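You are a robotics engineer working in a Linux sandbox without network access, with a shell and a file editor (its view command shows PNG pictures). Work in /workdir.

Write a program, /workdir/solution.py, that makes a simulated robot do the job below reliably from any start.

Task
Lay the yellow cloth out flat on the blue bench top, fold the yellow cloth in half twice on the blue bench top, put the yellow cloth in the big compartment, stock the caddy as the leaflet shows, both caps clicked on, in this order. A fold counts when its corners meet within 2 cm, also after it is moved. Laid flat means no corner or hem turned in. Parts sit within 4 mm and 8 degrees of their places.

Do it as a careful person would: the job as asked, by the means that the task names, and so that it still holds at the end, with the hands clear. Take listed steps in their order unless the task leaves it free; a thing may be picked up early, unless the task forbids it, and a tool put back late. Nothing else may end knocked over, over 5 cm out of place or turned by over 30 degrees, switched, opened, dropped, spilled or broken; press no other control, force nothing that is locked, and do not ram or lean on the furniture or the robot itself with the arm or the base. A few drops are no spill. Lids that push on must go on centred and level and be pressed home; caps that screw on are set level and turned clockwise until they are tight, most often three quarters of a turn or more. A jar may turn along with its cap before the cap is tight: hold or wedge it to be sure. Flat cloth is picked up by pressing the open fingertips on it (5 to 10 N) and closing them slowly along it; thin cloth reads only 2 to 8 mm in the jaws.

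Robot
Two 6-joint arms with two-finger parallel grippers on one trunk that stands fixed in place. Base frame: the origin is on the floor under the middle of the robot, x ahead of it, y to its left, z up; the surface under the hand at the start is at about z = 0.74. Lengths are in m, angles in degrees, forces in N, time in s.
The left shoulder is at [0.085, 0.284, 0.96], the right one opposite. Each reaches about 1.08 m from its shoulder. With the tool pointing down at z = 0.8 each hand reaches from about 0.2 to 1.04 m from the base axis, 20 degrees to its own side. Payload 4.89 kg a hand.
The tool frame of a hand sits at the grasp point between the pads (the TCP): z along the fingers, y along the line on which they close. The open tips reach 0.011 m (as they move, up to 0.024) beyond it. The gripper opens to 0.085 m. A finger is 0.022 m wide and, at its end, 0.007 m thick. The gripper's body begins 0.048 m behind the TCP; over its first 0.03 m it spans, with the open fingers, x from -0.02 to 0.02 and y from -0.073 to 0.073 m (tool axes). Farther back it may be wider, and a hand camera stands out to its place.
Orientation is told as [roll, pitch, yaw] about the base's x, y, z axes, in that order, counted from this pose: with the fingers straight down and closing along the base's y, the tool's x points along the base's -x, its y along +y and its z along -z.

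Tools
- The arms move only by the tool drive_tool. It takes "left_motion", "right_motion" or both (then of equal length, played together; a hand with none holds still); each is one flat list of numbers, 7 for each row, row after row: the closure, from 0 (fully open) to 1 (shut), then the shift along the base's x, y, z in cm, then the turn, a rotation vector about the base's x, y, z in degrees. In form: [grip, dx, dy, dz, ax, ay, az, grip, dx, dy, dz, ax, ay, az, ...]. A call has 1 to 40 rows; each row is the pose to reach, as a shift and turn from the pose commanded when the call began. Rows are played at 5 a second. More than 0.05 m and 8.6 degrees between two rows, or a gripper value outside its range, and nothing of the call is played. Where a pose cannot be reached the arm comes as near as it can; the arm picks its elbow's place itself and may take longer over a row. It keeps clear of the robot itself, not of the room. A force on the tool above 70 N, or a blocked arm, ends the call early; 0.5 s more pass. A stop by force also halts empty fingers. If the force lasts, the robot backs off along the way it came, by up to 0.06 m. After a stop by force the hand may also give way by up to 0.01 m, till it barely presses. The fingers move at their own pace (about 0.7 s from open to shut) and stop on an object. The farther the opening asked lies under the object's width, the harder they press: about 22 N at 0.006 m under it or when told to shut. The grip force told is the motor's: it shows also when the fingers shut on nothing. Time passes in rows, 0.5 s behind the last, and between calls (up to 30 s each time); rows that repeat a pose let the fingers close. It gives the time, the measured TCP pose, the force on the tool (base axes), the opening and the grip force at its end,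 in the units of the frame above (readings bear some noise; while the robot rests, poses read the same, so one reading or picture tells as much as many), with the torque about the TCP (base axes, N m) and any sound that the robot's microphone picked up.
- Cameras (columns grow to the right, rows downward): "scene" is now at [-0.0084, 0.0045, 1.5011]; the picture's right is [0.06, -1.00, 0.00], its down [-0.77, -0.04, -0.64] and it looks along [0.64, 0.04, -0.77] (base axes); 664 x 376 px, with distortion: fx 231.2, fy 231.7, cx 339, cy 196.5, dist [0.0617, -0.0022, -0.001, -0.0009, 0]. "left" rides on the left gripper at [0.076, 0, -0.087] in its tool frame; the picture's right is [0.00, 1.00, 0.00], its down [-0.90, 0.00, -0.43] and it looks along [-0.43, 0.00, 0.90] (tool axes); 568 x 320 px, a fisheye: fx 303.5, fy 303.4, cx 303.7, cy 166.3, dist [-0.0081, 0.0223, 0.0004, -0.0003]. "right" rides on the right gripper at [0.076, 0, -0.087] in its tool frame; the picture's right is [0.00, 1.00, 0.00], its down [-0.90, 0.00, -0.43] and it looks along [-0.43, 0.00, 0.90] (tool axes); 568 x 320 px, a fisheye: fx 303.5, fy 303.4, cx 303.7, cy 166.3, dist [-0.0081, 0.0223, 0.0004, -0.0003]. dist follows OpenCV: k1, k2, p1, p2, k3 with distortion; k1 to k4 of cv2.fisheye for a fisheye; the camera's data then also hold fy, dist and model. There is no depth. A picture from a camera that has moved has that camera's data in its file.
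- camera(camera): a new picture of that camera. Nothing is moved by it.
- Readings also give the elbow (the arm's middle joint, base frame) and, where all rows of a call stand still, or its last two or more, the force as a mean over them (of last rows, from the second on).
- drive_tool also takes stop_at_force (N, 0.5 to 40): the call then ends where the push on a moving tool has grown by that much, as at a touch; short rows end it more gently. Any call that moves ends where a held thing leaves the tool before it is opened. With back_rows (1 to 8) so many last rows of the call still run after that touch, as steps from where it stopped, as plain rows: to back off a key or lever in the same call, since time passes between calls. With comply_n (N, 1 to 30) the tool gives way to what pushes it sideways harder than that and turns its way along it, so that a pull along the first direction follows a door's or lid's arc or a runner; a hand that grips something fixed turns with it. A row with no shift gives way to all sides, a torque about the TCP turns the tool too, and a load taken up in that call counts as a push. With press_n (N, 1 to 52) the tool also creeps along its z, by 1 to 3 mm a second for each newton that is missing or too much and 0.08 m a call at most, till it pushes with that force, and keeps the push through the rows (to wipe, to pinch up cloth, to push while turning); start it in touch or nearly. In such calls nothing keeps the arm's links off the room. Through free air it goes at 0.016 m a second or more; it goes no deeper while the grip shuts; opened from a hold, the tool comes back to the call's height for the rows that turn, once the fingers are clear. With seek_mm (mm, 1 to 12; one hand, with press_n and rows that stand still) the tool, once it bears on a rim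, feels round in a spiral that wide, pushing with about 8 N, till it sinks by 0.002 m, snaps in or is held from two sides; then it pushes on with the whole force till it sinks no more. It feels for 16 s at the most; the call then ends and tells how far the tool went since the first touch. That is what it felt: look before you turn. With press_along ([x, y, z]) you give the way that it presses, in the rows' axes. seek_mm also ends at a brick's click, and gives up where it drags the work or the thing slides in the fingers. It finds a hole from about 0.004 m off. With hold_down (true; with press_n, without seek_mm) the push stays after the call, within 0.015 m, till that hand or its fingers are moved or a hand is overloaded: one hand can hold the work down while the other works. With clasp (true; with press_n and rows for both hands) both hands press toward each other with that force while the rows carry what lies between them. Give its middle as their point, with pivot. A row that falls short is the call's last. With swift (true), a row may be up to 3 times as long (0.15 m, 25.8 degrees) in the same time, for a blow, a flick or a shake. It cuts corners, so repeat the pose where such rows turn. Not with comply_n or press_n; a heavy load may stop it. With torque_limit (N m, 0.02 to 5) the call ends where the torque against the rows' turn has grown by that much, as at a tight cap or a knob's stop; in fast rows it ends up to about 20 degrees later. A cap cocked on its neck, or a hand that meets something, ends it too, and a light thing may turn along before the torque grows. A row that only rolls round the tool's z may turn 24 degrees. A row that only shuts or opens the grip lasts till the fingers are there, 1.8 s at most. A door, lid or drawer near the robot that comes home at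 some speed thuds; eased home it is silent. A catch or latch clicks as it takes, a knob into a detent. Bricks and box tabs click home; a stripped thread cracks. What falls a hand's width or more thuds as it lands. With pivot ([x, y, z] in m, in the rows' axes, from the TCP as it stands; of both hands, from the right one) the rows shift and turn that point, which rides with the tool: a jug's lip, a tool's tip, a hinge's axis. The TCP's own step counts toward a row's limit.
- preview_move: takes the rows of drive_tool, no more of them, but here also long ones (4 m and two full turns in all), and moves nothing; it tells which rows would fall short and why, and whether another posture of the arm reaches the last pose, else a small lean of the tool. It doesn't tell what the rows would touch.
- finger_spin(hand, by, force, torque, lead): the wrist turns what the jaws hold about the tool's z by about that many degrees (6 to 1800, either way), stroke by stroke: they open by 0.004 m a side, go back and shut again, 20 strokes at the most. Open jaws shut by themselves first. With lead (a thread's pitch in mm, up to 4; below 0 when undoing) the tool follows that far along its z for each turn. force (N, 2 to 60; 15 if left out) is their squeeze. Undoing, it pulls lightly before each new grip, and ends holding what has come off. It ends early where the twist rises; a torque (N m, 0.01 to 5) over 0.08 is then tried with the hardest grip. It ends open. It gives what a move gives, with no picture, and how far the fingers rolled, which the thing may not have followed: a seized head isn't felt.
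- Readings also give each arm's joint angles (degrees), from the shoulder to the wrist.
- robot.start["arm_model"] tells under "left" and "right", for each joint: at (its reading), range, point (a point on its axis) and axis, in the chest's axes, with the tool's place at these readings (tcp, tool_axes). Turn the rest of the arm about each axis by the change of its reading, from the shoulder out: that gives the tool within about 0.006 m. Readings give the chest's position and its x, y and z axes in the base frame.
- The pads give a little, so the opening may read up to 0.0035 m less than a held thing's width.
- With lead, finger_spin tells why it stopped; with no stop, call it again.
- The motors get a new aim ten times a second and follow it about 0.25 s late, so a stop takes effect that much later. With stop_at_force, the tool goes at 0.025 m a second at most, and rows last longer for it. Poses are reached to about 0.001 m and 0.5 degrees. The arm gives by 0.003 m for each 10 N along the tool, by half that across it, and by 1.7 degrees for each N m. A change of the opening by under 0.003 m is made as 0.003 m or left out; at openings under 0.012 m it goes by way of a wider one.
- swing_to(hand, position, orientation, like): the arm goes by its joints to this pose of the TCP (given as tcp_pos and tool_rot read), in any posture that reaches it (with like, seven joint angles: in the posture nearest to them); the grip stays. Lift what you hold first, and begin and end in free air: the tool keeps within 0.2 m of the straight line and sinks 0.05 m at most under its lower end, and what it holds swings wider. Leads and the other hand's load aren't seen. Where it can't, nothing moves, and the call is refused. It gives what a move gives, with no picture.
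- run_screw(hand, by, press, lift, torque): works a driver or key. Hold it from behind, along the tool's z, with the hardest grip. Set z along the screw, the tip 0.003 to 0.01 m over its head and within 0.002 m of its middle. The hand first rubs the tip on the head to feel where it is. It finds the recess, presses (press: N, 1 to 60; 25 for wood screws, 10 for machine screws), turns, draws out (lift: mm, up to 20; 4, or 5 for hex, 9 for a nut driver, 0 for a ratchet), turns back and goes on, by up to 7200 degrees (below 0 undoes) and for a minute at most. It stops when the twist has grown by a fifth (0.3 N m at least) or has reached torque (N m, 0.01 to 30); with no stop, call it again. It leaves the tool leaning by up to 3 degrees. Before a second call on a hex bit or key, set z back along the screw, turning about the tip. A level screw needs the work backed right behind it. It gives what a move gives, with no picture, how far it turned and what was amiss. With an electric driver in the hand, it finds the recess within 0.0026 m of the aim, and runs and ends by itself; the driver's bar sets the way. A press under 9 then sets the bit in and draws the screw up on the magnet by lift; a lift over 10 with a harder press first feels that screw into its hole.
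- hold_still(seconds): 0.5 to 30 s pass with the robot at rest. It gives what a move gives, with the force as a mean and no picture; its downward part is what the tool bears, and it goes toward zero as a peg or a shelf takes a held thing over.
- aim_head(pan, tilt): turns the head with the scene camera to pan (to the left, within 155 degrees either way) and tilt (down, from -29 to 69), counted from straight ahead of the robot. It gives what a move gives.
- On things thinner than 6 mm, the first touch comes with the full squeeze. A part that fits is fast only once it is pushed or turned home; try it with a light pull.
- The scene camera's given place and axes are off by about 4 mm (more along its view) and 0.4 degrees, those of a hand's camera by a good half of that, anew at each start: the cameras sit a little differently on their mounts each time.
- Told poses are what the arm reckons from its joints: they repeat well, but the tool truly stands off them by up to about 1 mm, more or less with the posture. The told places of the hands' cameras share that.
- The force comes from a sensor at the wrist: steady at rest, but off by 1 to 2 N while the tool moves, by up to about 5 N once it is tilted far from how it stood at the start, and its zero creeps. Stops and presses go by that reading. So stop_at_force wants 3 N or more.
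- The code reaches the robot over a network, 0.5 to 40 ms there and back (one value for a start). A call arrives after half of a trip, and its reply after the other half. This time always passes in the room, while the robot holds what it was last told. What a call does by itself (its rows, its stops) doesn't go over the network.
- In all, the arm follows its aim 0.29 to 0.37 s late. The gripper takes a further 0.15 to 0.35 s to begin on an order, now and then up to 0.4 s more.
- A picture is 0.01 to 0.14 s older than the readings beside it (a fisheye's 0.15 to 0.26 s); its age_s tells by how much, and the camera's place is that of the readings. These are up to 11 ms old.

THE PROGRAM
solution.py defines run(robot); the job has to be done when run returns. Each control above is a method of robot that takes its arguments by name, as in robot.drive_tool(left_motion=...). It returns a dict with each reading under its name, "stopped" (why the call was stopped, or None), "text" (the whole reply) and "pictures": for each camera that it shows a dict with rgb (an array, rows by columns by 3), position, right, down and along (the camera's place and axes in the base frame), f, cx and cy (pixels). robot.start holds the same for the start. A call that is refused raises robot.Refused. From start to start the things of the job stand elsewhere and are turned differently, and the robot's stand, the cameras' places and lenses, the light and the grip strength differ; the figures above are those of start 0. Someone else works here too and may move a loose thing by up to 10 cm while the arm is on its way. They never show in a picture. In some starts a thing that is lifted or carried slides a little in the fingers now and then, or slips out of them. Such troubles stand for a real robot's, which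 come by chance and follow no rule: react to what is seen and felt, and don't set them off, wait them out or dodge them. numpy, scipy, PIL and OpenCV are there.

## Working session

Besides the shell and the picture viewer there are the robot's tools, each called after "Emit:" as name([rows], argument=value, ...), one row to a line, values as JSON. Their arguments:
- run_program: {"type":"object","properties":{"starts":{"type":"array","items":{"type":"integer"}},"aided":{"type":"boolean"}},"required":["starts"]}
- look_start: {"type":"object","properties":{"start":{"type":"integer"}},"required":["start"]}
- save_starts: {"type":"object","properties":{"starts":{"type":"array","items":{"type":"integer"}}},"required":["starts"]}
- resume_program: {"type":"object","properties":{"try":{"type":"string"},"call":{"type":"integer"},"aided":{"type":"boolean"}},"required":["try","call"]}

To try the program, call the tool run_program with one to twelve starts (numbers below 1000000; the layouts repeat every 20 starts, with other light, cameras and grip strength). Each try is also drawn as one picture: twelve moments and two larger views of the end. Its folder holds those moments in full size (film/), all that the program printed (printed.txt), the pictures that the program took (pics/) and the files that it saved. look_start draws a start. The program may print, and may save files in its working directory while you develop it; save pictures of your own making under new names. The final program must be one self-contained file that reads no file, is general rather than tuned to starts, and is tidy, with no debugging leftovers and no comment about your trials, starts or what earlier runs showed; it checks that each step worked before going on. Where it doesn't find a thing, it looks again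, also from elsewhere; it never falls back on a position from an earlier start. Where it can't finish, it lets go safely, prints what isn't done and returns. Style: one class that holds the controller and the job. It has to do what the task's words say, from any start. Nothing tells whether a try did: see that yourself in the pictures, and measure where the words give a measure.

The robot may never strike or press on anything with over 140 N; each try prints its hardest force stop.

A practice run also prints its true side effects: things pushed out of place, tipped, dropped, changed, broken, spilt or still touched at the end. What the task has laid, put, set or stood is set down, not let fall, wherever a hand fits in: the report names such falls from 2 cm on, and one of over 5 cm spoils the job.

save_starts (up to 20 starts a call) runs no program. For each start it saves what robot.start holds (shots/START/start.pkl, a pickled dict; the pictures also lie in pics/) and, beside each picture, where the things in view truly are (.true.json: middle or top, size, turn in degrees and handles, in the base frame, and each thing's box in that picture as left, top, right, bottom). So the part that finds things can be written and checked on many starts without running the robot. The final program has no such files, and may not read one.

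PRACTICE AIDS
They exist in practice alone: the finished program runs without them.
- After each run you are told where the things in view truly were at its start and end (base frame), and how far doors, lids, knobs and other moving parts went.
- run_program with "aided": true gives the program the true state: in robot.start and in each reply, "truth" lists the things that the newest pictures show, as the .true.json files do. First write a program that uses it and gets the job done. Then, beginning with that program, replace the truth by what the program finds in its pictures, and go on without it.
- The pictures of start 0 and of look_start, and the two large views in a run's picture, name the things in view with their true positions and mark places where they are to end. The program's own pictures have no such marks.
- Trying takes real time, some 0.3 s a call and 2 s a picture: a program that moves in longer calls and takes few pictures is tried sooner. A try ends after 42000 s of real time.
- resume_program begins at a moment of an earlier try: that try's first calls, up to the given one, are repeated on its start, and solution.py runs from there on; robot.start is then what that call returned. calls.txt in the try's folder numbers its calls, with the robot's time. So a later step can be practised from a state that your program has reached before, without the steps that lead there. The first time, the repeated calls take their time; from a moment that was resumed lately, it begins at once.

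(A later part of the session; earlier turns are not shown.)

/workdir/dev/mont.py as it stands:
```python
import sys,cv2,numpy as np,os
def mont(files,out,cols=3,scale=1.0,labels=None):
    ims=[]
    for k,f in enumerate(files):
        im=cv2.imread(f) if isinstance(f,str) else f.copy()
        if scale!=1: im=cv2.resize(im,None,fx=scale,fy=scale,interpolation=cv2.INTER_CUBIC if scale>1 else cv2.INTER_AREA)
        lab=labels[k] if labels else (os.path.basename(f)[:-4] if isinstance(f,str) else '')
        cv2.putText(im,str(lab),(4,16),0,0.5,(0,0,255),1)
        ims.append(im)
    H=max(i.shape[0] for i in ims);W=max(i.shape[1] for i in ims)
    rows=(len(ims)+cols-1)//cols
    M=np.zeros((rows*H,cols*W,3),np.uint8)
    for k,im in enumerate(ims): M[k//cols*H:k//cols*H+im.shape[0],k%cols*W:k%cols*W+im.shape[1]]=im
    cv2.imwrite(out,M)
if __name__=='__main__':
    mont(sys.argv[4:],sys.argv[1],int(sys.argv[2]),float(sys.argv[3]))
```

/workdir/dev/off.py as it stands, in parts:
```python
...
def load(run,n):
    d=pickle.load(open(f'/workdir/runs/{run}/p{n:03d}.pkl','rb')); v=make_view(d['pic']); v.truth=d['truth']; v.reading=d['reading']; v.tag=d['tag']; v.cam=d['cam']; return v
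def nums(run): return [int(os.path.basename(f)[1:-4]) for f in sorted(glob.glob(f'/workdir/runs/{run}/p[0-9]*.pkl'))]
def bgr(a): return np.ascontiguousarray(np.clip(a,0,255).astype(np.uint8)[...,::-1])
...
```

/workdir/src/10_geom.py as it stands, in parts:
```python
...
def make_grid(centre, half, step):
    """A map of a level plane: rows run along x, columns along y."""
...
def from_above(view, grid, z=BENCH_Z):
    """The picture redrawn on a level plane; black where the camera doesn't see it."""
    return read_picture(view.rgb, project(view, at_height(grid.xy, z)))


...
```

```bash
cd /workdir; cat src/60_stock.py; cat dev/tail.py dev/common.py dev/x14.py dev/x8.py dev/x7.py build.sh dev/off.py dev/sv.py dev/rs.sh dev/pm.py
```

```text
    # ------------------------------------------------------------ looking at the caddy and the parts

    def empty_holes(self):
        return [name for name in HOLES if name not in self.stocked]

    def view_from(self, hand, spot, height, yaw=0.0):
        """A picture with the hand upright, so high over the bench that a spot shows above the fingertips."""
        pos = xyz(spot + way(yaw) * (0.076 - 0.17 * (height + 0.087)), BENCH_Z + height)
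        self.travel({hand: (pos, within_reach(hand, pos, yawed(yaw)), 0.0)}, 0.94)
        return self.look(hand)

    def find_caddy(self):
        """Look for the caddy with the head, then with the left hand, and measure it from close by."""
        spots = [(x, y) for x in (0.55, 0.75) for y in (0.15, 0.4, -0.1)]
        rough = self.caddy if self.caddy is not None else spot_caddy(self.look("scene"), (0.65, 0.1), (0.35, 0.6))
        for spot in ([] if rough is None else [placed(rough, INSERT_AT)]) + spots:
            view = self.view_from("left", np.array(spot), 0.3)
            rough = spot_caddy(view, spot, 0.25)
            if rough is None:
                continue
            view = self.view_from("left", placed(rough, INSERT_AT), 0.22)
            frame, _, share = fit_caddy([view], rough, self.empty_holes(), 0.008)
            if share > 0.4:
                self.caddy = frame
                return True
        return False

    def calibrate(self, hand, stands):
        """Learn how a hand's camera sits, from pictures of the insert's holes at several (height, yaw)."""
        views = [self.view_from(hand, placed(self.caddy, INSERT_AT), *stand) for stand in stands]
        frame, trim, share = fit_caddy(views, self.caddy, self.empty_holes(), 0.008, calibrate=True)
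        if share > 0.6:
            self.trim[hand] = self.trim[hand] + trim
            if hand == "left":
                self.caddy = frame
                self.white = np.median([insert_colour(trimmed(view, trim), frame) for view in views], 0)
        return share > 0.6

    def far_side(self):
        """The direction across the caddy that leads away from the robot."""
        side = way(self.caddy[2] + 90)
        return side * np.sign(side @ self.caddy[:2])

    def floor_at(self, spot):
        """The height of what a part would stand on."""
        for frame, middle, half, z in ((self.caddy, INSERT_AT, INSERT_HALF, INSERT_TOP),
                                       (self.caddy, (0, 0), CADDY_HALF, CADDY_FLOOR + 0.008),
                                       (self.tray, (0, 0), TRAY_HALF, TRAY_FLOOR)):
            if frame is not None and (np.abs(seen_from(frame, spot) - middle) < half).all():
                return z
        return BENCH_Z

    def locate(self, name, views, grid):
        """The likeliest pose of a part that doesn't clash with the others, and its likeness."""
        part = PARTS[name]

        def fits(height, count, fit):
            spots = colour_peaks(views, part.colour, grid, TRAY_FLOOR + height, radius_at(part, part.mark), count)
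            found = [fit(spot, self.floor_at(spot)) for spot in spots]
            return [(pose, score) for pose, score in found if not any(
                dist(middle_of(part, pose)[:2], middle_of(PARTS[other], known)[:2]) < 0.4 * (part.width + PARTS[other].width)
                for other, known in self.parts.items())]

        found = fits(part.mark, 8, lambda spot, z: settle(views, part, (xyz(spot, z), UP), 0.004 + part.width / 3))
        best = max([score for _, score in found], default=0)
        if best < (0.65 if name in CAP_SEATS else 0.42):
            lying = fits(part.width / 2, 4, lambda spot, z: settle_lying(views, part, spot, z))
            found += [(pose, score) for pose, score in lying if score > 0.42]
        return max(found, key=lambda fit: fit[1], default=(None, 0))

    def find_parts(self, names):
        """Look along the front of the caddy for these parts, then round it; tells if all were found."""
        far, middle = self.far_side(), self.caddy[:2]
        front = middle - 0.19 * far
        rounds = [[(front + across(far) * aside - far * back, height) for aside, back, height in stands] for stands in (
            ((-0.19, 0.03, 0.24), (-0.06, 0.06, 0.24), (0.06, 0.02, 0.24), (0.19, 0.06, 0.24)),
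            ((0.3, 0.04, 0.3), (0.12, 0.09, 0.2), (0.0, -0.03, 0.2), (-0.12, 0.09, 0.2), (-0.3, 0.04, 0.3)),
            ((-0.35, -0.17, 0.3), (-0.15, -0.13, 0.3), (0.0, -0.17, 0.3), (0.15, -0.13, 0.3), (0.35, -0.17, 0.3)))]
        for name in names:
            self.parts.pop(name, None)
        views = []
        for stands in rounds:
            views += [study(self.view_from("left", *stand), self.white) for stand in stands]
            if len(views) == len(stands) or self.tray is None:
                self.tray = spot_tray(views, front)
            grid = make_grid(np.mean([spot for spot, _ in stands], 0), (0.2, 0.52), 0.003)
            for name in sorted(set(names) - set(self.parts), key=lambda name: (PARTS[name].colour == "white", name)):
                pose, score = self.locate(name, views, grid)
                if score > 0.33:
                    self.parts[name] = pose
            if set(names) <= set(self.parts):
                return True
        return False

    def measure(self, name, pose, reach, view=None, **options):
        """A part's pose in the left camera's picture, within a reach of where it should be; None if it isn't there."""
        view = view or study(self.look("left"), self.white)
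        pose, score = settle([view], PARTS[name], pose, reach, **options)
        return pose if score > 0.24 else None

    def obstacles(self, *ignored):
        """Points on the parts, the tray, the caddy and the leaflet that stands behind it."""
        points = [mantle(PARTS[name], pose, np.linspace(0, PARTS[name].height, 12), 16)[0].reshape(-1, 3)
                  for name, pose in self.parts.items() if name not in ignored]
        points += [at_height(placed(self.caddy, rectangle(CADDY_HALF)), z) for z in (CADDY_RIM, CADDY_RIM - 0.015)]
        points += [at_height(placed(self.caddy, make_grid(INSERT_AT, INSERT_HALF, 0.012).xy.reshape(-1, 2)), INSERT_TOP)]
        if self.tray is not None:
            points += [at_height(placed(self.tray, rectangle(np.subtract(TRAY_HALF, wall))), TRAY_RIM) for wall in (0, 0.003)]
        far = self.far_side()
        points += [[xyz(self.caddy[:2] + far * (0.12 + 0.37 * up) + across(far) * aside, BENCH_Z + up)
                    for up in np.arange(0.09, 0.28, 0.02) for aside in np.arange(-0.3, 0.31, 0.02)]]
        return np.vstack(points)

    # ------------------------------------------------------------ stocking the caddy

    def best_pose(self, choices, opening, floor, obstacles):
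        """Of (cost, positions, rotation) for the left hand, the one that has the most room for the least cost."""
        obstacles = obstacles[np.linalg.norm(obstacles[:, :2] - choices[0][1][0][:2], axis=1) < 0.35]
        best = (-np.inf, None, None)
        for cost, places, rot in sorted(choices, key=lambda choice: choice[0]):
            if best[0] > 0.012 - cost:
                break
            room = min(hand_clearance(obstacles, pos, rot, opening) for pos in places)
            worth = min(room, 0.004) + min(room, 0.012) / 1.5 - cost
            worth -= 10 * max(floor + 0.0015 - hand_points(places[0], rot, opening)[:, 2].min(), 0)
            worth -= max(0.02 - arm_slack("left", xyz(places[-1], 0.96), rot), 0)
            best = max(best, (worth, places, rot), key=lambda choice: choice[0])
        return best[1:]

    def choose_grasp(self, name):
        """The left hand's pose for taking a part: upright from any side, or leaning over the top of a lying one."""
        part, (foot, axis) = PARTS[name], self.parts[name]
        if axis[2] > 0.7:
            turns = [(2e-5 * abs(yaw), yawed(yaw) * pitched(part.lean)) for yaw in range(-100, 101, 10)]
        else:
            turns = [(1e-4 * (60 - lean), yawed(heading(axis)) * pitched(lean)) for lean in (60, 50, 40)]
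        grip = foot + part.grip * axis
        choices = [(cost + 0.2 * abs(aside) + 0.3 * less,
                    [grip + rot.apply([aside, 0, tip_reach(part.width) - part.depth + less])], rot)
                   for cost, rot in turns for aside in (0, -0.005, 0.005)
                   for less in np.arange(0, 0.0061 if axis[2] > 0.7 else 0.0141, 0.002)]
        return self.best_pose(choices, part.width + 0.011, self.floor_at(foot[:2]), self.obstacles(name))

    def holds(self, name):
        return abs(self.gap("left") - PARTS[name].width + PARTS[name].squeeze / 2) < PARTS[name].squeeze / 2 + 0.003 and (
            self.reading["left_grasp_force"] > 2)

    def pick_up(self, name):
        """Take a part with the left hand; gives its pose in the hand's axes, or None."""
        part, opening = PARTS[name], closure(PARTS[name].width + 0.011)
        for _ in range(3):
            planned = self.parts[name]
            (pos,), rot = self.choose_grasp(name)
            top = max(planned[0][2] + part.height * planned[1][2], planned[0][2] + part.width / 2)
            above = (top + 0.015 - hand_points(pos, rot, part.width)[:, 2].min()) * UP
            self.travel({"left": (pos + above, rot, opening)}, 0.91)
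            pose = self.measure(name, planned, 0.025)
            if pose is None:
                break
            self.parts[name] = pose
            if dist(pose[0], planned[0]) > 0.005:
                continue
            pos = pos + pose[0] - planned[0]
            down = self.follow({"left": (pos + 0.9 * above,)}, {"left": (pos,)}, step=0.005, stop_at_force=6)
            close_by = self.measure(name, pose, 0.012)
            if down and close_by and dist(close_by[0], pose[0]) < 0.003:
                self.follow(*[{"left": (None, None, closure(part.width - part.squeeze))}] * 2)
                pos, rot = self.measured("left")
                if self.holds(name) and self.move("left", pos + 0.02 * UP, step=0.007) and self.holds(name):
                    return rot.inv().apply([(pose[0] + close_by[0]) / 2 - pos, pose[1]])
                self.move("left", grip=opening)
            self.move("left", pos + above, step=0.02)
        self.parts.pop(name)
        return None

    def seat_of(self, name):
        """Where a part's foot belongs, and the height at which it meets its hole or neck."""
        if name in CAP_SEATS:
            base, seat = CAP_SEATS[name]
            return self.parts[base][0] + seat * UP, CADDY_FLOOR + PARTS[base].height
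        return xyz(placed(self.caddy, HOLES[name][:2]), CADDY_FLOOR), INSERT_TOP

    def carry_over(self, name, hold, seat, rim):
        """Take the held part, upright and from the roomiest side, to where the camera sees past it to its seat."""
        choices = []
        for yaw in range(-110, 111, 10):
            rot = yawed(yaw) * pitched(-math.degrees(math.atan2(hold[1][0], hold[1][2])))
            home, sight = seat - rot.apply(hold[0]), rot.apply([0.3, 0, -1])
            above = home + (max(rim + 0.05, 0.87) - seat[2]) * UP
            camera = above + rot.apply(CAMERA_AT)
            aside = seat - camera - sight * (rim - camera[2]) / sight[2]
            choices.append((2e-5 * abs(yaw), [home, home + 0.03 * UP, above, above + xyz(aside, 0)], rot))
        places, rot = self.best_pose(choices, PARTS[name].width + 0.011, BENCH_Z,
                                     self.obstacles(name, *CAP_SEATS.get(name, ())))
        return self.travel({"left": (places[-1], rot)}, 0.878 + places[0][2] - seat[2]) and self.holds(name)

    def take_aim(self, name, hold):
        """Measure the held part and its hole or neck in one picture; gives the hold anew, None if the seat is gone."""
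        view = study(self.look("left"), self.white)
        if name in CAP_SEATS:
            base = CAP_SEATS[name][0]
            pose = self.measure(base, self.parts[base], 0.005, view, floor=INSERT_TOP)
            if pose is None:
                return None
            self.parts[base] = pose
        else:
            frame, _, share = fit_caddy([view], self.caddy, self.empty_holes(), 0.003)
            if share < 0.3:
                return None
            self.caddy = frame
        pos, rot = self.measured("left")
        pose = self.measure(name, (pos + rot.apply(hold[0]), UP), 0.006, view, directions=(rot.apply([0, 1, 0]), UP))
        return hold if pose is None else np.array([rot.inv().apply(pose[0] - pos), hold[1]])

    def lower_in(self, name, hold):
        """Lower the held part into its hole or onto its neck, feeling round if it bears on the rim."""
        seat, rim = self.seat_of(name)
        home = seat - self.rot["left"].apply(hold[0])
        ring = [0.0013 * way(angle) for angle in range(0, 360, 60)] + [0.0026 * way(angle) for angle in range(15, 360, 30)]

        def height():
            return self.measured("left")[0][2] - home[2]

        for aside in [np.zeros(2)] + (ring if name in CAP_SEATS else []):
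            goal = home + xyz(aside, 0)
            self.follow({"left": (xyz(goal, self.pos["left"][2] + 0.003),)},
                        {"left": (goal + (rim - seat[2] + 0.005) * UP,)}, step=0.015)
            self.move("left", goal - 0.004 * UP, step=0.003, stop_at_force=5)
            if name not in CAP_SEATS and height() > 0.008 and self.holds(name):
                self.press(["left"], 10, 5, seek_mm=5)
            if not self.holds(name) or height() < (0.0045 if name in CAP_SEATS else 0.008):
                return self.holds(name)
        return False

    def release(self, name):
        part = PARTS[name]
        self.move("left", grip=closure(part.width + 0.011))
        self.move("left", self.pos["left"] + (part.height - part.grip + part.depth + 0.022) * UP, step=0.015)

    def put_back(self, name, hold):
        """Stand the held part where it was taken from."""
        spot = middle_of(PARTS[name], self.parts[name])[:2]
        foot = xyz(spot, self.floor_at(spot))
        if self.carry_over(name, hold, foot, foot[2]):
            home = foot - self.rot["left"].apply(hold[0])
            self.follow({"left": (xyz(home, self.pos["left"][2]),)}, {"left": (home + 0.03 * UP,)}, step=0.02)
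            self.move("left", home - 0.006 * UP, step=0.003, stop_at_force=4)
        self.release(name)
        self.parts[name] = foot, UP

    def in_place(self, name, view=None):
        """Tells if the left camera sees a part standing where it belongs."""
        seat = self.seat_of(name)[0]
        pose = self.measure(name, (seat, UP), 0.008, view, floor=INSERT_TOP)
        if pose is None or dist(pose[0], seat) > 0.0035:
            return False
        self.parts[name] = pose
        return True

    def click_on(self, name):
        """Press on a seated cap with the shut fingertips, harder and harder, till it clicks."""
        clicks = self.clicks
        top = self.parts[name][0] + (PARTS[name].height + TIP) * UP
        self.follow({"left": (top + 0.015 * UP, yawed(yaw_of(self.rot["left"])), 1.0)}, {"left": (None, None, 1.0)})
< truncated lines 266-337 >
            return rep
        return call
def run(robot):
    p = Proxy(robot); job = CaddyJob(p)
    try: exp(job, p)
    except Exception: log(traceback.format_exc()); print(traceback.format_exc()[-600:])
    log('wall', round(time.time() - p.t0))
RUN = int(os.path.basename(os.getcwd())[:3]) if 'runs' in os.getcwd() else 0
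def corners(p): return np.array(p.truth['yellow cloth']['own_corners'])
def pinch2(j, G, opening, press=7, slow=0, h=0.83):
    j.travel({k:(xyz(at,BENCH_Z+TIP+0.015),yawed(y),closure(opening)) for k,(at,y) in G.items()},h)
    j.follow({k:(xyz(at,BENCH_Z+TIP+0.003-0.011*(opening/0.085)**2.5),) for k,(at,y) in G.items()},step=0.005)
    seq=[opening,opening]+(list(np.arange(opening-slow,0.0135,-slow)) if slow else [])+[0,0]
    j.drive({k:[(closure(o),j.pos[k],j.rot[k]) for o in seq] for k in G},press_n=press)
TN={'tube cap':'swab tube cap'}
def st(p,n):
    t=p.truth.get(TN.get(n,n))
    return f"{n}: {f3(np.array(t['centre'])*1000,0)} z{t['foot_top_z']} tilt {t['tilt']}" if t else n+' ?'
def spy(name, fmt=lambda r: ''):
    f=globals()[name]
    def g(*a,**k):
        t0=time.process_time(); r=f(*a,**k); log('   ..',name,fmt(r),'%.1fs'%(time.process_time()-t0)); return r
    globals()[name]=g
def spym(j,name,fmt=str):
    f=getattr(j,name)
    def g(*a,**k):
        r=f(*a,**k); log('  >',name,*[x for x in a if isinstance(x,str)],'->',fmt(r)); return r
    setattr(j,name,g)
def spread(p):
    if 'yellow cloth' not in p.truth: return ''
    C=corners(p); D=np.linalg.norm(C[:,None]-C[None],axis=-1); return f3(D[np.triu_indices(4,1)]*1000,0)+' open %.2f'%p.truth['yellow cloth']['lies_open']
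def near(p,q):
    if 'yellow cloth' not in p.truth: return f3(q*1000,0)
    d=np.linalg.norm(corners(p)[:,:2]-q,axis=1); return 'c%d+%.0f'%(d.argmin(),d.min()*1000)
def watch(j,p):
    def sv(c):
        if c is None: return None
        q=c.quad
        return '%.2f '%c.spread+('' if q is None else f3(q.sides*1000,0)+' wavy %.1f blunt %.1f u %.2f '%(q.wavy*1000,q.blunt*1000,unevenness(c)))+'| '+spread(p)
    spym(j,'survey_cloth',sv)
    spym(j,'choose_pair',lambda r:r and ' '.join(near(p,g[0])+'(%.0f)'%yaw_of(r[1][h]) for h,g in r[0].items())+(' whole' if r[2] else ''))
    spym(j,'pinch',lambda r:f'{r} {j.gap("left")*1000:.1f} {j.gap("right")*1000:.1f}')
    spym(j,'pull_taut',lambda r:'%.3f'%dist(j.tip_of('left'),j.tip_of('right')))
    spym(j,'lay_down',lambda r:f'{r} {j.gap("left")*1000:.1f} {j.gap("right")*1000:.1f}')
    spym(j,'choose_zone',lambda r:f3(j.zone))
    for n in ('shake_out','fold_once','fold_again','stow','lower_in','in_place','click_on','put_back','find_parts','carry_over','calibrate','find_caddy'): spym(j,n)
    for n in ('pick_up','take_aim'): spym(j,n,lambda r:None if r is None else f3(r*1000,1))
    spy('fit_caddy',lambda r:f3(r[0],4)+f3(r[1]*1000,1)+'%.2f'%r[2]); spy('has_moved',str)
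def exp(j, p):
    p.show=False; watch(j,p)
    j.cloth_at=j.search_cloth()
    j.find_caddy(); j.calibrate('left',[(0.18,0),(0.15,-80),(0.15,80),(0.32,0)]); j.find_parts(list(PARTS))
    j.travel({'left':(np.array([0.42,0.62,1.05]),yawed(0))},0.95)
    j.calibrate('right',[(0.18,60),(0.32,0),(0.2,-20)])
    c=j.lay_flat(); log('RES flat',c is not None,spread(p))
    if c is None: return
    for step in (j.fold_once,j.fold_again,j.stow):
        ok=step(c); c=j.survey_cloth(); log('RES',ok,spread(p))
        if c is None or c.quad is None: return
def pose(tip,rot): return tip+TIP*rot.apply(UP),rot
def pinch3(j,G,opening,press=7):
    j.travel({h:(*pose(xyz(at,BENCH_Z+0.02),r),closure(opening)) for h,(at,r) in G.items()},0.85)
    j.follow({h:pose(xyz(at,BENCH_Z+0.004),r) for h,(at,r) in G.items()},step=0.005)
    j.drive({k:[(closure(o),j.pos[k],j.rot[k]) for o in (opening,opening,0,0)] for k in G},press_n=press,press_along=[0,0,-1])
def draglay(j, ends, d, hang, slide, floor=BENCH_Z, rots=None, high=0.03):
    st=[]; rots=rots or dict(j.rot); L=hang+slide
    for back,z in [(L+0.005,hang+high),(L+0.005,hang+0.004),(hang-0.008,hang-0.02),(hang*0.45,hang*0.42),(0.015,0.014),(0,0.005)]:
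        st.append({h:pose(xyz(e-d*back,floor+z),within_reach(h,xyz(e-d*back,floor+z+TIP),rots[h],slack=0.02)) for h,e in ends.items()})
    j.follow(st[0]); j.follow(*st[1:],step=0.025)
def exp(j, p):
    p.show=False
    j.look('right'); far=1
    for mode,apron,op,how in (('P',8,40,'unpinch'),('P',8,40,'unpinch'),('P',-5,40,'iron'),('P',-5,40,'iron'),('B',12,40,'unpinch'),('B',12,40,'unpinch'),('P',4,36,'unpinch'),('P',4,36,'unpinch')):
        j.look('scene'); C=corners(p)[:,:2]; cen=C.mean(0)
        o=np.argsort(C[:,0]); pair=o[2:] if far else o[:2]; pair=pair[np.argsort(-C[pair,1])]
        line=unit(C[pair[0]]-C[pair[1]]); inw=across(line); inw*=np.sign(inw@(cen-C[pair[0]])); G={}; rots={}
        for h,k,s in zip(HANDS,pair,(1,-1)):
            if mode=='P': d=inw; at=C[k]-s*line*0.014+d*(apron+op/2)/1000; yaw=wrap(heading(d)-90-90*s,180)+90*s
            else: d=unit(inw-s*line); at=C[k]+d*(apron+op/2)/1000; yaw=wrap(heading(d)-90,180)
            G[h]=(at,yawed(yaw)); rots[h]=yawed(yaw+90-heading(line))
        pinch3(j,G,op/1000); gaps=[j.gap(h) for h in HANDS]
        if min(gaps)<0.0007: log('RES miss',mode,apron,op,gaps); j.let_go(HANDS); continue
        w=dist(G['left'][0],G['right'][0]); fwd=np.array([1.0,0])*(1 if far else -1)
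        inset=(apron+op)/1000*(1 if mode=='P' else 0.7)
        ends={h:np.array([0.59,-0.19+s*w/2])+fwd*(CLOTH/2-inset) for h,s in zip(HANDS,(1,-1))}
        draglay(j,ends,fwd,CLOTH-inset,0.04,rots=rots)
        if how=='unpinch':
            j.drive({h:[(closure(o),j.pos[h],j.rot[h]) for o in (0,0,0,0.02,0.035,op/1000+0.008)] for h in HANDS},press_n=5,press_along=[0,0,-1])
            j.follow({h:(j.pos[h]+0.06*UP,) for h in HANDS},step=0.02)
        else:
            j.let_go(HANDS,0.045); log('RES  released',p.cloth())
            C=corners(p)[:,:2]
            T={h:C[k]-s*line*0.014+inw*0.008 for h,k,s in zip(HANDS,pair,(1,-1))}
            j.follow({h:(xyz(T[h],BENCH_Z+TIP+0.03),None,1.0) for h in HANDS},{h:(xyz(T[h],BENCH_Z+TIP+0.004),) for h in HANDS},step=0.012)
            j.drive({h:[(1.0,j.pos[h]+xyz(fwd*t+s*line*t*0.1,0),j.rot[h]) for t in (0,0,0,0,0.01,0.02,0.03,0.04)] for h,s in zip(HANDS,(1,-1))},press_n=4,press_along=[0,0,-1])
            j.follow({h:(j.pos[h]+0.06*UP,) for h in HANDS},step=0.02)
        D=corners(p)
        log('RES',mode,apron,op,how,far,f3(np.array(gaps)*1000,1),'held',pair,'z',f3((D[:,2]-.74)*1000,0),p.truth['yellow cloth']['lies_open'],'top',round(1000*(p.truth['yellow cloth']['top_z']-.74)),'sides',f3(np.linalg.norm(D-np.roll(D,-1,0),axis=1)*1000,0))
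        rot=leaned(yawed(-90),way(90),CAMERA_TILT)
        j.travel({'right':(np.array([0.59,-0.25,1.19])-rot.apply(CAMERA_AT),rot,0.0),'left':(np.array([0.5,0.1,0.95]),yawed(0))},0.85); j.look('right')
        far=1-far
def spread(p):
    C=corners(p); D=np.linalg.norm(C[:,None]-C[None],axis=-1); return f3(D[np.triu_indices(4,1)]*1000,0)
def pose(tip,rot): return tip+TIP*rot.apply(UP),rot
def pinch3(j,G,opening,press=7):
    j.travel({h:(*pose(xyz(at,BENCH_Z+0.02),r),closure(opening)) for h,(at,r) in G.items()},0.85)
    j.follow({h:pose(xyz(at,BENCH_Z+0.004),r) for h,(at,r) in G.items()},step=0.005)
    j.drive({k:[(closure(o),j.pos[k],j.rot[k]) for o in (opening,opening,0,0)] for k in G},press_n=press,press_along=[0,0,-1])
def draglay(j, ends, d, hang, slide, floor=BENCH_Z, rots=None, high=0.03):
    st=[]; rots=rots or dict(j.rot); L=hang+slide
    for back,z in [(L+0.005,hang+high),(L+0.005,hang+0.004),(hang-0.008,hang-0.02),(hang*0.45,hang*0.42),(0.012,0.013),(0,0.008)]:
        st.append({h:pose(xyz(e-d*back,floor+z),rots[h]) for h,e in ends.items()})
    j.follow(st[0]); j.follow(*st[1:4],step=0.015); j.follow(*st[4:],step=0.015)
def exp(j, p):
    j.look('right')
    C=corners(p)[:,:2]; cen=C.mean(0); o=np.argsort(C[:,0]); sides=[o[:2],o[2:]]
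    G={}
    for h,k,s in zip(HANDS,sides,(1,-1)):
        u=C[k[0]]-C[k[1]]; u=unit(u*np.sign(u[1])); at=C[k].mean(0)-s*across(u)*0.015
        G[h]=(at,yawed(heading(u)-90))
    pinch3(j,G,0.04)
    j.follow({h:(xyz(j.pos[h],BENCH_Z+TIP+0.16),) for h in HANDS},step=0.02); j.look('scene')
    w=dist(j.pos['left'],j.pos['right'])
    d=np.array([0,1.0]); ends={h:np.array([cen[0]-s*w/2,-0.10]) for h,s in zip(HANDS,(1,-1))}
    draglay(j,ends,d,0.13,0.05)
    j.follow({h:(None,None,closure(0.03)) for h in HANDS},{h:(j.pos[h]+0.06*UP,) for h in HANDS},step=0.02)
    log('FOLD1',spread(p))
    c=j.survey_cloth(np.array([cen[0],-0.17]),0.3)
    C=corners(p)[:,:2]; o=np.argsort(-C[:,0]); F,N=C[o[:2]].mean(0),C[o[2:]].mean(0); u=unit(F-N); v=across(u)
    mid=(F+N)/2; width=((c.edge-mid)@v)[np.abs((c.edge-mid)@u)<0.02].max(); log('width',width)
    lean=10
    G={'left':(mid+v*(width-0.015),leaned(yawed(heading(u)-90),-v,lean)),'right':(mid+v*0.015,leaned(yawed(heading(u)+90),v,lean))}
    pinch3(j,G,0.045,press=9)
    j.look('scene')
    j.follow({h:(xyz(j.pos[h],BENCH_Z+TIP+0.16),) for h in HANDS},step=0.02); j.look('scene')
    ends={h:np.array([0.65,G[h][0][1]]) for h in HANDS}
    draglay(j,ends,np.array([1.0,0]),0.125,0.05)
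    j.follow({h:(None,None,closure(0.03)) for h in HANDS},{h:(j.pos[h]+0.06*UP,) for h in HANDS},step=0.02)
    log('FOLD2',spread(p))
    c=j.survey_cloth(np.array([0.58,-0.17]),0.2)
    pts=c.grid.xy[c.mask]; G={}
    ylo,yhi=pts[np.abs(pts[:,0]-0.63)<0.01][:,1].min(),pts[np.abs(pts[:,0]-0.63)<0.01][:,1].max()
    for h,y,s in (('left',yhi-0.017,1),('right',ylo+0.017,-1)):
        xe=pts[np.abs(pts[:,1]-y)<0.011][:,0].max(); G[h]=(np.array([xe+0.006-0.022,y]),leaned(yawed(-90*s),[0,-s],lean))
    pinch3(j,G,0.044,press=9)
    j.follow({h:(xyz(j.pos[h],BENCH_Z+TIP+0.16),) for h in HANDS},step=0.02); j.look('scene')
    comp=np.array(p.truth['big compartment']['top']); w=dist(G['left'][0],G['right'][0])
    ends={h:comp[:2]+[0.058,s*w/2] for h,s in zip(HANDS,(1,-1))}
    rots={'left':j.rot['left'],'right':within_reach('right',xyz(ends['right'],0.92),j.rot['right'],[0,1])}
    j.follow({h:(xyz(j.pos[h],0.98),) for h in HANDS},{h:pose(xyz(ends[h]-[0.1,0],0.95),rots[h]) for h in HANDS})
    draglay(j,ends,np.array([1.0,0]),0.12,0.018,0.748,rots,0.05)
    j.follow({h:(None,None,closure(0.022)) for h in HANDS},{h:(j.pos[h]+0.06*UP,) for h in HANDS},step=0.02)
    log('STOWED',spread(p))
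    j.travel({'right':(np.array([0.5,-0.2,1.0]),yawed(0),0),'left':(xyz(comp[:2]-[0.02,0],0.95),yawed(0),0)},0.93); j.look('left')
#!/bin/sh
cd /workdir
cat src/*.py > solution.py
[ -n "$1" ] && cat dev/tail.py dev/common.py "$1" >> solution.py
python3 -m py_compile solution.py && echo built $(wc -l < solution.py) lines; date
import sys,glob,pickle,os,importlib.util,numpy as np,cv2
sys.path.insert(0,'/workdir/dev')
from mont import mont
src=''.join(open(f).read() for f in sorted(glob.glob('/workdir/src/*.py')))
exec(compile(src,'src','exec'))
def load(run,n):
    d=pickle.load(open(f'/workdir/runs/{run}/p{n:03d}.pkl','rb')); v=make_view(d['pic']); v.truth=d['truth']; v.reading=d['reading']; v.tag=d['tag']; v.cam=d['cam']; return v
def nums(run): return [int(os.path.basename(f)[1:-4]) for f in sorted(glob.glob(f'/workdir/runs/{run}/p[0-9]*.pkl'))]
def bgr(a): return np.ascontiguousarray(np.clip(a,0,255).astype(np.uint8)[...,::-1])
def f3(v,n=3): return '['+' '.join(f'{x:.{n}f}' for x in np.ravel(v))+']'
TN={'tube cap':'swab tube cap'}
def true_pose(v,name):
    t=v.truth.get(TN.get(name,name))
    if t is None or t['tilt']>5: return None
    return xyz(t['centre'],t['foot_top_z'][0]),UP
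RUNS18=sorted(os.path.basename(d) for d in glob.glob('/workdir/runs/018_*'))
SPOTS=np.array([(0.1,0.03),(0.1,0.0),(0.1,0.06),(0.1,-0.025),(0.06,-0.035),(0.14,-0.035),(0.06,0.028),(0.14,0.028)])
_W={}
def prep(run,n):
    if run not in _W:
        V=[load(run,k) for k in ((2,4,6,8) if run<'019' else [n for n in nums(run)[:14] if 'calibrate' in load(run,n).tag and load(run,n).cam=='left'])]
        f,trim,_=fit_caddy(V,spot_caddy(V[1],(0.62,0.15),0.3),list(HOLES),0.008,True)
        _W[run]=(f,trim,np.median([[np.median(read_picture(v.rgb[...,k],project(trimmed(v,trim),np.insert(placed(f,SPOTS),2,INSERT_TOP,1)))) for k in range(3)] for v in V],0))
    f,trim,white=_W[run]; v=trimmed(load(run,n),trim); r=v.reading
    v.pos,v.rot,v.gap=np.array(r['left_tcp_pos']),Rotation.from_euler('xyz',r['left_tool_rot'],degrees=True),r['left_finger_gap']
    v.valid=np.float32(~finger_shadow(v,v.pos,v.rot,v.gap))
    return study(v,white)
# sv.py RUNPREFIX [maxcols] [starts...] : montage of survey pictures, one row a start
exec(open('/workdir/dev/off.py').read())
pre=sys.argv[1]; M=int(sys.argv[2]) if len(sys.argv)>2 else 8; rows=[]; S=int(os.environ.get('S',190))
for d in sorted(glob.glob(f'/workdir/runs/{pre}_*')):
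    run=os.path.basename(d)
    if len(sys.argv)>3 and run.split('start')[1] not in sys.argv[3:]: continue
    L=open(d+'/log.txt').read().split('\n'); row=[]; last=None
    for l in L:
        if 'camera right' in l and 'view_cloth' in l: last=int(l.split()[0][1:])
        if '> survey_cloth' in l and last:
            v=load(run,last); m=cloth_mask(from_above(v,make_grid(v.origin,0.45,0.004)),0.004); P=make_grid(v.origin,0.45,0.004).xy[m]
            cen=(P.min(0)+P.max(0))/2 if len(P) else v.origin; half=0.21
            g=make_grid(cen,half,2*half/S); im=bgr(from_above(v,g)[::-1,::-1]); px=lambda p:tuple(int(x) for x in (np.array(g.shape)-1-(np.array(p[:2])-g.corner)/g.step)[::-1])
            t=v.truth.get('yellow cloth')
            for k,p in enumerate(t['own_corners'] if t else []): cv2.putText(im,str(k),px(p),0,0.4,(0,0,255),1); cv2.circle(im,px(p),2,(0,0,255),-1)
            cv2.putText(im,run[9:]+f' #{last}',(2,12),0,0.45,(255,255,255),1); row.append(im); last=None
    if row: row=row[:M]; rows.append(np.hstack(row+[row[0]*0]*(M-len(row))))
cv2.imwrite('/workdir/tmp/a.png',np.vstack(rows))
#!/bin/sh
# summary of runs: rs.sh 020 [pattern]
for r in /workdir/runs/$1_*; do echo "== $(basename $r)"; grep -E "${2:-RES|  > |wall|Error|STOP}" $r/log.txt | grep -v -E "(carry_over|in_place|lower_in|click_on|calibrate [a-z]*|find_caddy|find_parts) .*True|pull_taut.*STOP" | sed 's/  > //; s/survey_cloth ->/S/; s/choose_pair ->/P/' | cut -c1-${3:-125}; done
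import sys,glob,pickle,numpy as np,cv2,os
sys.path.insert(0,'/workdir/dev')
from mont import mont
# python3 dev/pm.py run [cols scale] [numbers...]  -> tmp/a.png
run=sys.argv[1]; cols=int(sys.argv[2]); sc=float(sys.argv[3]); nums=[int(a) for a in sys.argv[4:]]
fs=sorted(glob.glob(f'/workdir/runs/{run}/p[0-9]*.pkl'))
ims=[];labs=[]
for f in fs:
    n=int(os.path.basename(f)[1:-4])
    if nums and n not in nums: continue
    d=pickle.load(open(f,'rb')); ims.append(np.ascontiguousarray(np.asarray(d['pic']['rgb'],np.uint8)[...,::-1])); labs.append(f"{n} {d['cam']} {d['tag']}")
mont(ims,'/workdir/tmp/a.png',cols,sc,labs)
```

```bash
cd /workdir; nproc; free -g; python3 -c "import mujoco; print(mujoco.__version__)"; python3 -c "import numba; print(numba.__version__)"; which gcc g++ cc clang; python3 -m pip list 2>/dev/null
```

```text
2
               total        used        free      shared  buff/cache   available
Mem:               3           0           3           0           0           3
Swap:              0           0           0
3.10.0Traceback (most recent call last):
  File "<string>", line 1, in <module>
    import numba; print(numba.__version__)
    ^^^^^^^^^^^^
ModuleNotFoundError: No module named 'numba'
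which: no gcc in (/usr/local/sbin:/usr/local/bin:/usr/sbin:/usr/bin:/sbin:/bin)
which: no g++ in (/usr/local/sbin:/usr/local/bin:/usr/sbin:/usr/bin:/sbin:/bin)
which: no cc in (/usr/local/sbin:/usr/local/bin:/usr/sbin:/usr/bin:/sbin:/bin)
which: no clang in (/usr/local/sbin:/usr/local/bin:/usr/sbin:/usr/bin:/sbin:/bin)
```

```bash
cd /workdir; tail -n 36 src/60_stock.py; cat dev/tail.py; python3 dev/sv.py 020 9
```

```text
        clicks = self.clicks
        top = self.parts[name][0] + (PARTS[name].height + TIP) * UP
        self.follow({"left": (top + 0.015 * UP, yawed(yaw_of(self.rot["left"])), 1.0)}, {"left": (None, None, 1.0)})
        self.move("left", top + 0.003 * UP, step=0.004)
        for force in (10, 22, 36, 52, 52):
            if self.clicks == clicks:
                self.press(["left"], force, 6)
        self.move("left", self.pos["left"] + 0.035 * UP, step=0.012)
        return self.clicks > clicks

    def stock(self, name):
        """Bring one part to its place in the caddy; tells if it is there, and clicked on if it is a cap."""
        if name in CAP_SEATS and CAP_SEATS[name][0] not in self.stocked:
            return False
        for _ in range(5):
            if name not in self.parts and not self.find_parts([name]):
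                return False
            hold = self.pick_up(name)
            if hold is None:
                continue
            clicks, aimed = self.clicks, None
            if self.carry_over(name, hold, *self.seat_of(name)):
                aimed = self.take_aim(name, hold)
            if aimed is not None and self.lower_in(name, aimed):
                self.release(name)
                if self.in_place(name):
                    self.stocked.add(name)
                    return name not in CAP_SEATS or self.clicks > clicks or self.click_on(name)
                self.parts.pop(name)
            elif self.holds(name):
                self.put_back(name, hold)
                self.find_caddy()
            else:
                self.release(name)
                self.parts.pop(name)
        return False


# ================= DEV ONLY =================
import os, time, sys, pickle, traceback
START = int(os.getcwd().split('start')[-1]) if 'start' in os.getcwd() else 0
LOG = open('log.txt', 'w', buffering=1) if 'runs' in os.getcwd() else sys.stdout
def log(*a): print(*a, file=LOG)
def f3(v, n=3): return '[' + ' '.join(f'{x:.{n}f}' for x in np.ravel(v)) + ']'
class Proxy:
    def __init__(s, r):
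        s.r = r; s.start = r.start; s.Refused = r.Refused; s.n = 0; s.truth = {}; s.keep(r.start); s.t0 = time.time(); s.npic = 0; s.last = None; s.lc = ''; s.show = True
    def keep(s, rep):
        for t in rep.get('truth', []) or []: s.truth[t['name']] = t
    def cloth(s):
        t = s.truth.get('yellow cloth')
        if not t: return ''
        c = np.array(t['own_corners']); c[:, 2] -= 0.74
        return 'cloth ' + ''.join(f3(x * 1000, 0) for x in c) + f" open {t['lies_open']} top {1000*(t['top_z']-.74):.0f}"
    def __getattr__(s, name):
        def call(**kw):
            rep = getattr(s.r, name)(**kw); s.n += 1; s.keep(rep)
            who = sys._getframe(1); names = []
            while who:
                if who.f_code.co_name not in ('drive', 'follow', 'move', 'run', '<module>', 'look', '<listcomp>', '<genexpr>', 'exp', 'g', 'travel', 'carry') and 'solution' in who.f_code.co_filename: names.append(who.f_code.co_name)
                who = who.f_back
            tag = '<'.join(names[:2])
            if name == 'camera':
                s.npic += 1
                pickle.dump(dict(pic=rep['pictures'][kw['camera']], cam=kw['camera'], truth=dict(s.truth), tag=tag, reading=getattr(s,'last',None)), open(f'p{s.n:03d}.pkl', 'wb'))
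                log(f'#{s.n} camera {kw["camera"]} {tag}')
            elif 't' in rep:
                s.last = {k: v for k, v in rep.items() if k not in ('pictures', 'truth', 'text')}
                hs = [h for h in HANDS if h + '_motion' in kw or kw.get('hand') == h] or list(HANDS)
                extra = [f'{k}: {str(v)[:110]}' for k, v in rep.items() if k not in s.start and k not in ('truth', 'pictures') and 'joints allow' not in k and 'mean force' not in k]
                log(f'#{s.n} t{rep["t"]} {tag}', *[f'{h[0].upper()}{f3(rep[h+"_tcp_pos"],4)}{f3(rep[h+"_tool_rot"],0)} F{f3(rep[h+"_wrist_force"],1)} g{1000*rep[h+"_finger_gap"]:.1f}/{rep[h+"_grasp_force"]:.0f}' for h in hs],
                    ('STOP ' + rep['stopped'][:90]) if rep['stopped'] else '', *extra)
                c = s.cloth()
                if c != getattr(s, 'lc', '') and getattr(s,'show',True): log('      ', c)
                s.lc = c
            return rep
        return call
def run(robot):
    p = Proxy(robot); job = CaddyJob(p)
    try: exp(job, p)
    except Exception: log(traceback.format_exc()); print(traceback.format_exc()[-600:])
    log('wall', round(time.time() - p.t0))
RUN = int(os.path.basename(os.getcwd())[:3]) if 'runs' in os.getcwd() else 0
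def corners(p): return np.array(p.truth['yellow cloth']['own_corners'])
def pinch2(j, G, opening, press=7, slow=0, h=0.83):
    j.travel({k:(xyz(at,BENCH_Z+TIP+0.015),yawed(y),closure(opening)) for k,(at,y) in G.items()},h)
    j.follow({k:(xyz(at,BENCH_Z+TIP+0.003-0.011*(opening/0.085)**2.5),) for k,(at,y) in G.items()},step=0.005)
    seq=[opening,opening]+(list(np.arange(opening-slow,0.0135,-slow)) if slow else [])+[0,0]
    j.drive({k:[(closure(o),j.pos[k],j.rot[k]) for o in seq] for k in G},press_n=press)
```

View /workdir/tmp/a.png

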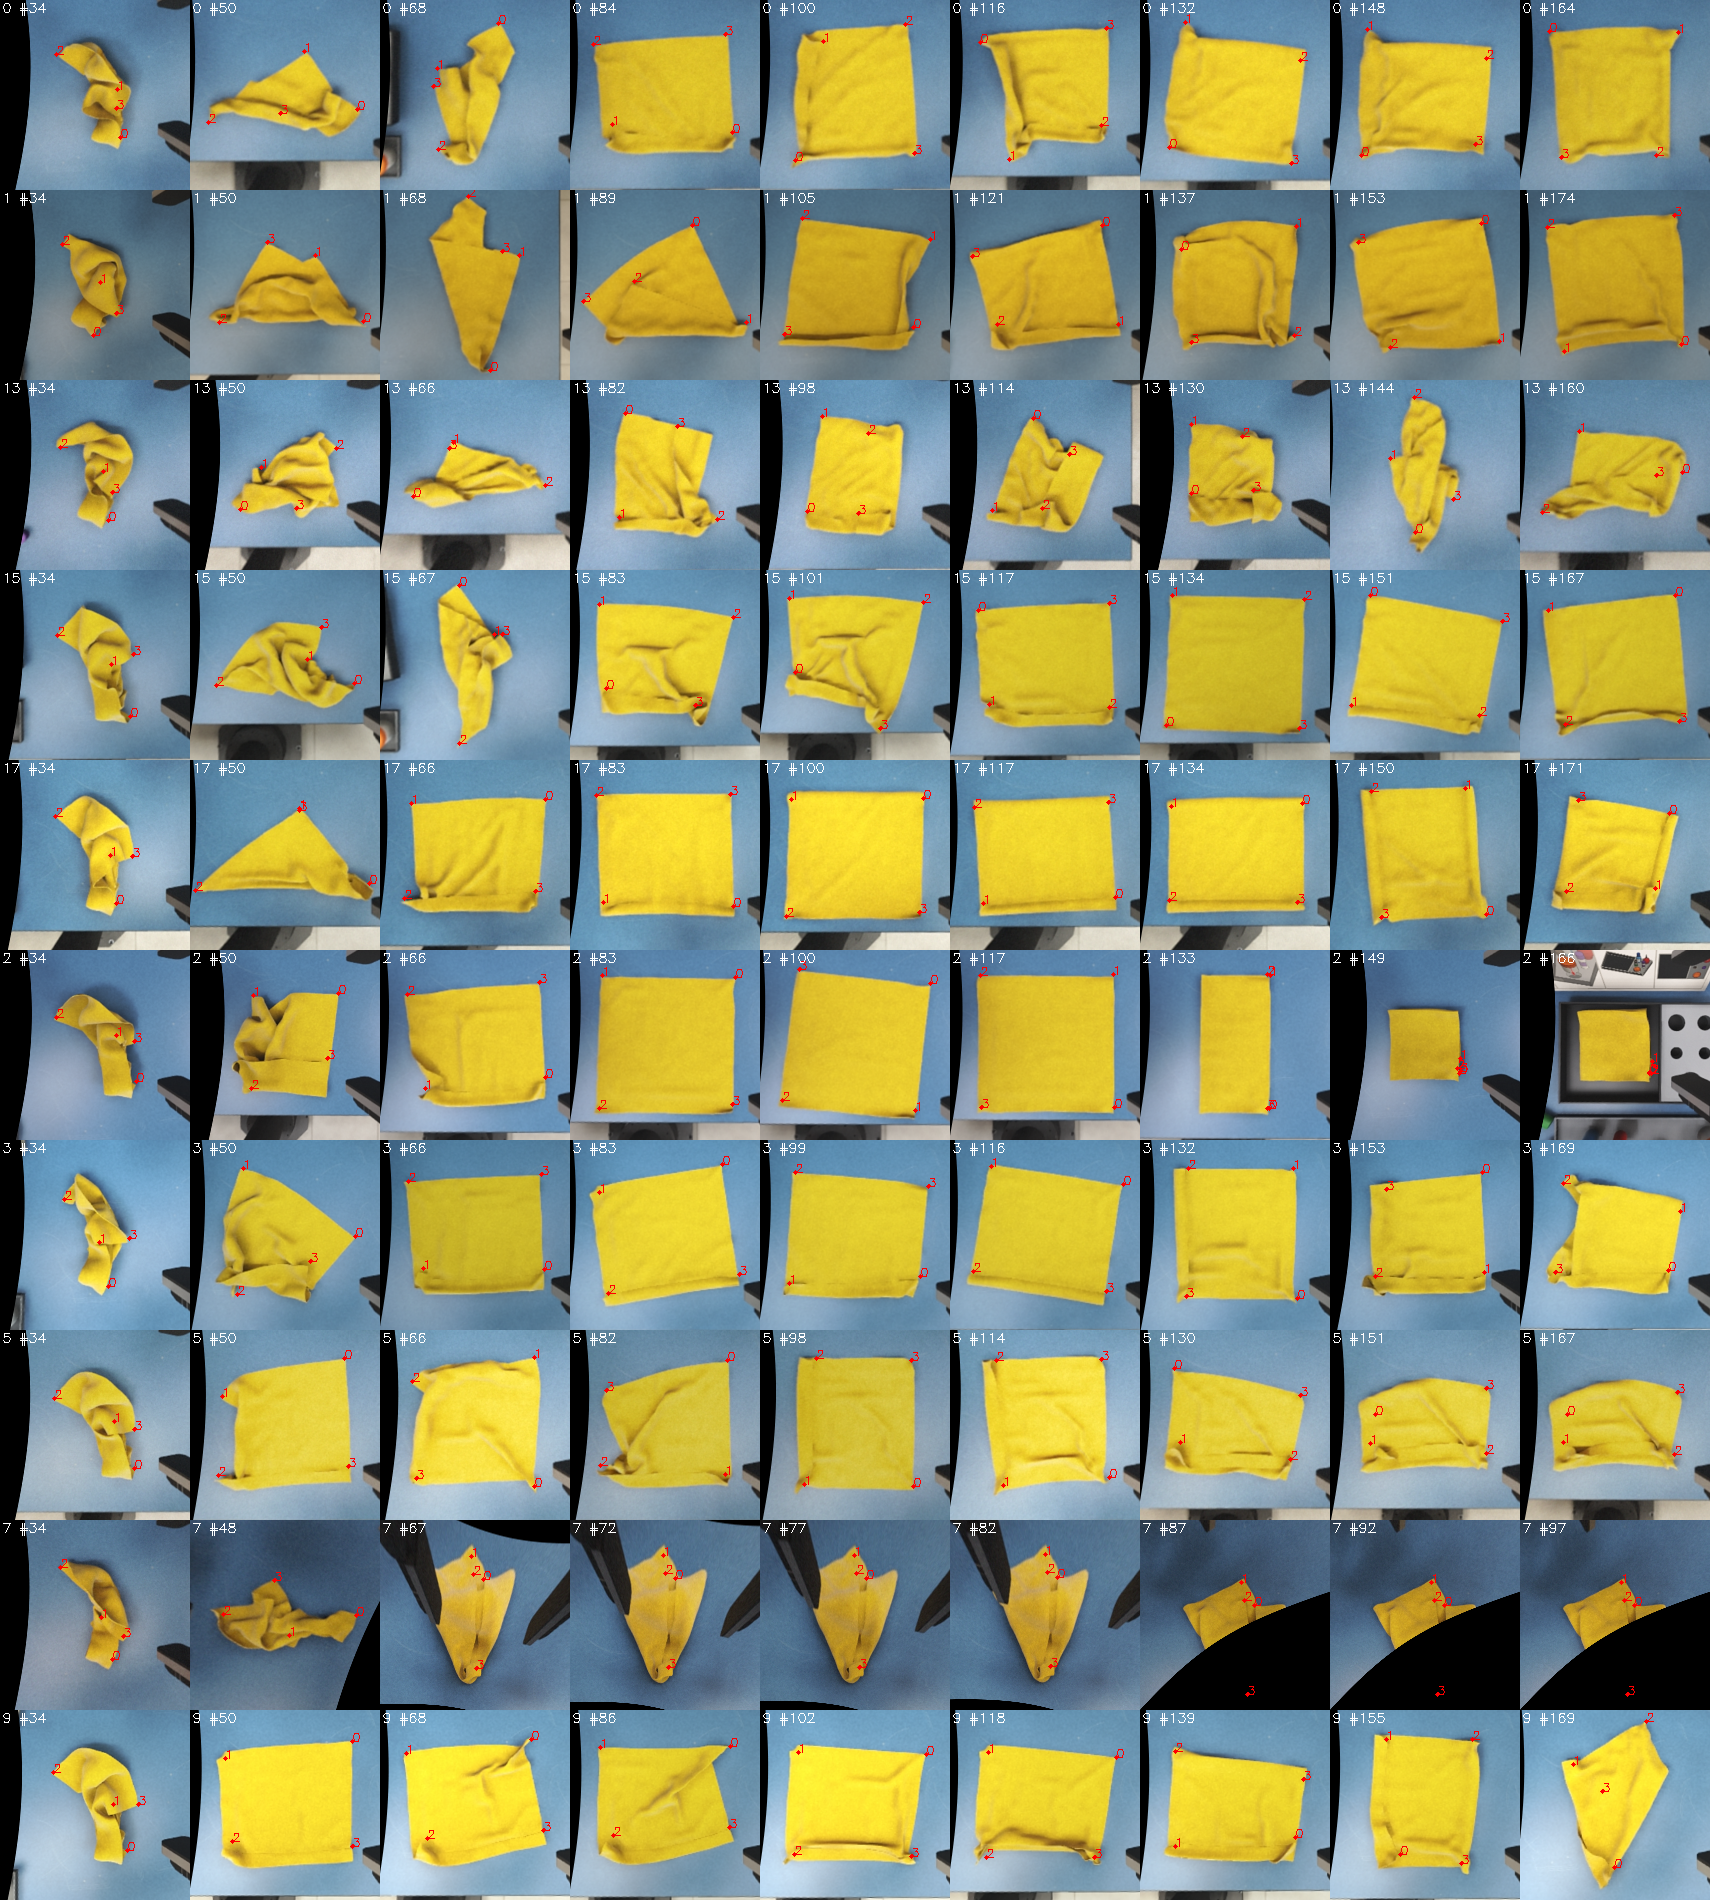

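```bash
cd /workdir; grep RES runs/014_start18/log.txt | cut -c1-200; grep -c . runs/014_start18/log.txt; python3 - <<'E'
exec(open('/workdir/dev/off.py').read())
ims=[]
for n in nums('014_start18'):
    v=load('014_start18',n)
    if v.cam=='right' and n>3:
        g=make_grid((0.59,-0.19),0.2,0.001); ims.append(bgr(from_above(v,g)[::-1,::-1]))
print(len(ims)); mont(ims,'/workdir/tmp/a.png',4,1,[str(i) for i in range(len(ims))])
E
python3 -c "
import pickle;d=pickle.load(open('/workdir/runs/020_start17/p083.pkl','rb'));print(d['truth']['yellow cloth'])"
```

```text
RES P 8 40 unpinch 1 [2.4 2.4] held [1 2] z [2 4 1 2] 0.89 top 20 sides [224 290 290 292]
RES P 8 40 unpinch 0 [2.4 2.4] held [0 3] z [1 1 3 1] 0.93 top 25 sides [285 295 281 286]
RES  released cloth [440 -45 1][716 -52 1][726 -321 15][450 -341 1] open 0.97 top 18
RES P -5 40 iron 1 [2.4 2.4] held [1 2] z [1 1 8 1] 1.0 top 9 sides [291 287 290 294]
RES  released cloth [452 -47 11][732 -30 1][739 -317 2][464 -332 5] open 0.96 top 19
RES P -5 40 iron 0 [2.0 1.6] held [0 3] z [4 1 2 2] 1.0 top 10 sides [292 289 293 294]
RES B 12 40 unpinch 1 [2.4 0.8] held [1 2] z [2 1 1 3] 0.5 top 37 sides [259 175 196 254]
RES B 12 40 unpinch 0 [1.6 2.4] held [0 3] z [1 1 1 1] 0.5 top 40 sides [241 97 171 238]
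RES miss P 4 36 [0.0, 0.0]
RES miss P 4 36 [0.0, 0.0]
90
6
{'name': 'yellow cloth', 'centre': [0.504, -0.221, 0.742], 'corners': [[0.644, -0.069, 0.745], [0.38, -0.078, 0.741], [0.381, -0.371, 0.741], [0.645, -0.364, 0.748]], 'top_z': 0.754, 'own_corners': [[0.397, -0.372, 0.743], [0.406, -0.084, 0.746], [0.644, -0.069, 0.745], [0.645, -0.364, 0.748]], 'lies_open': 0.89}
```

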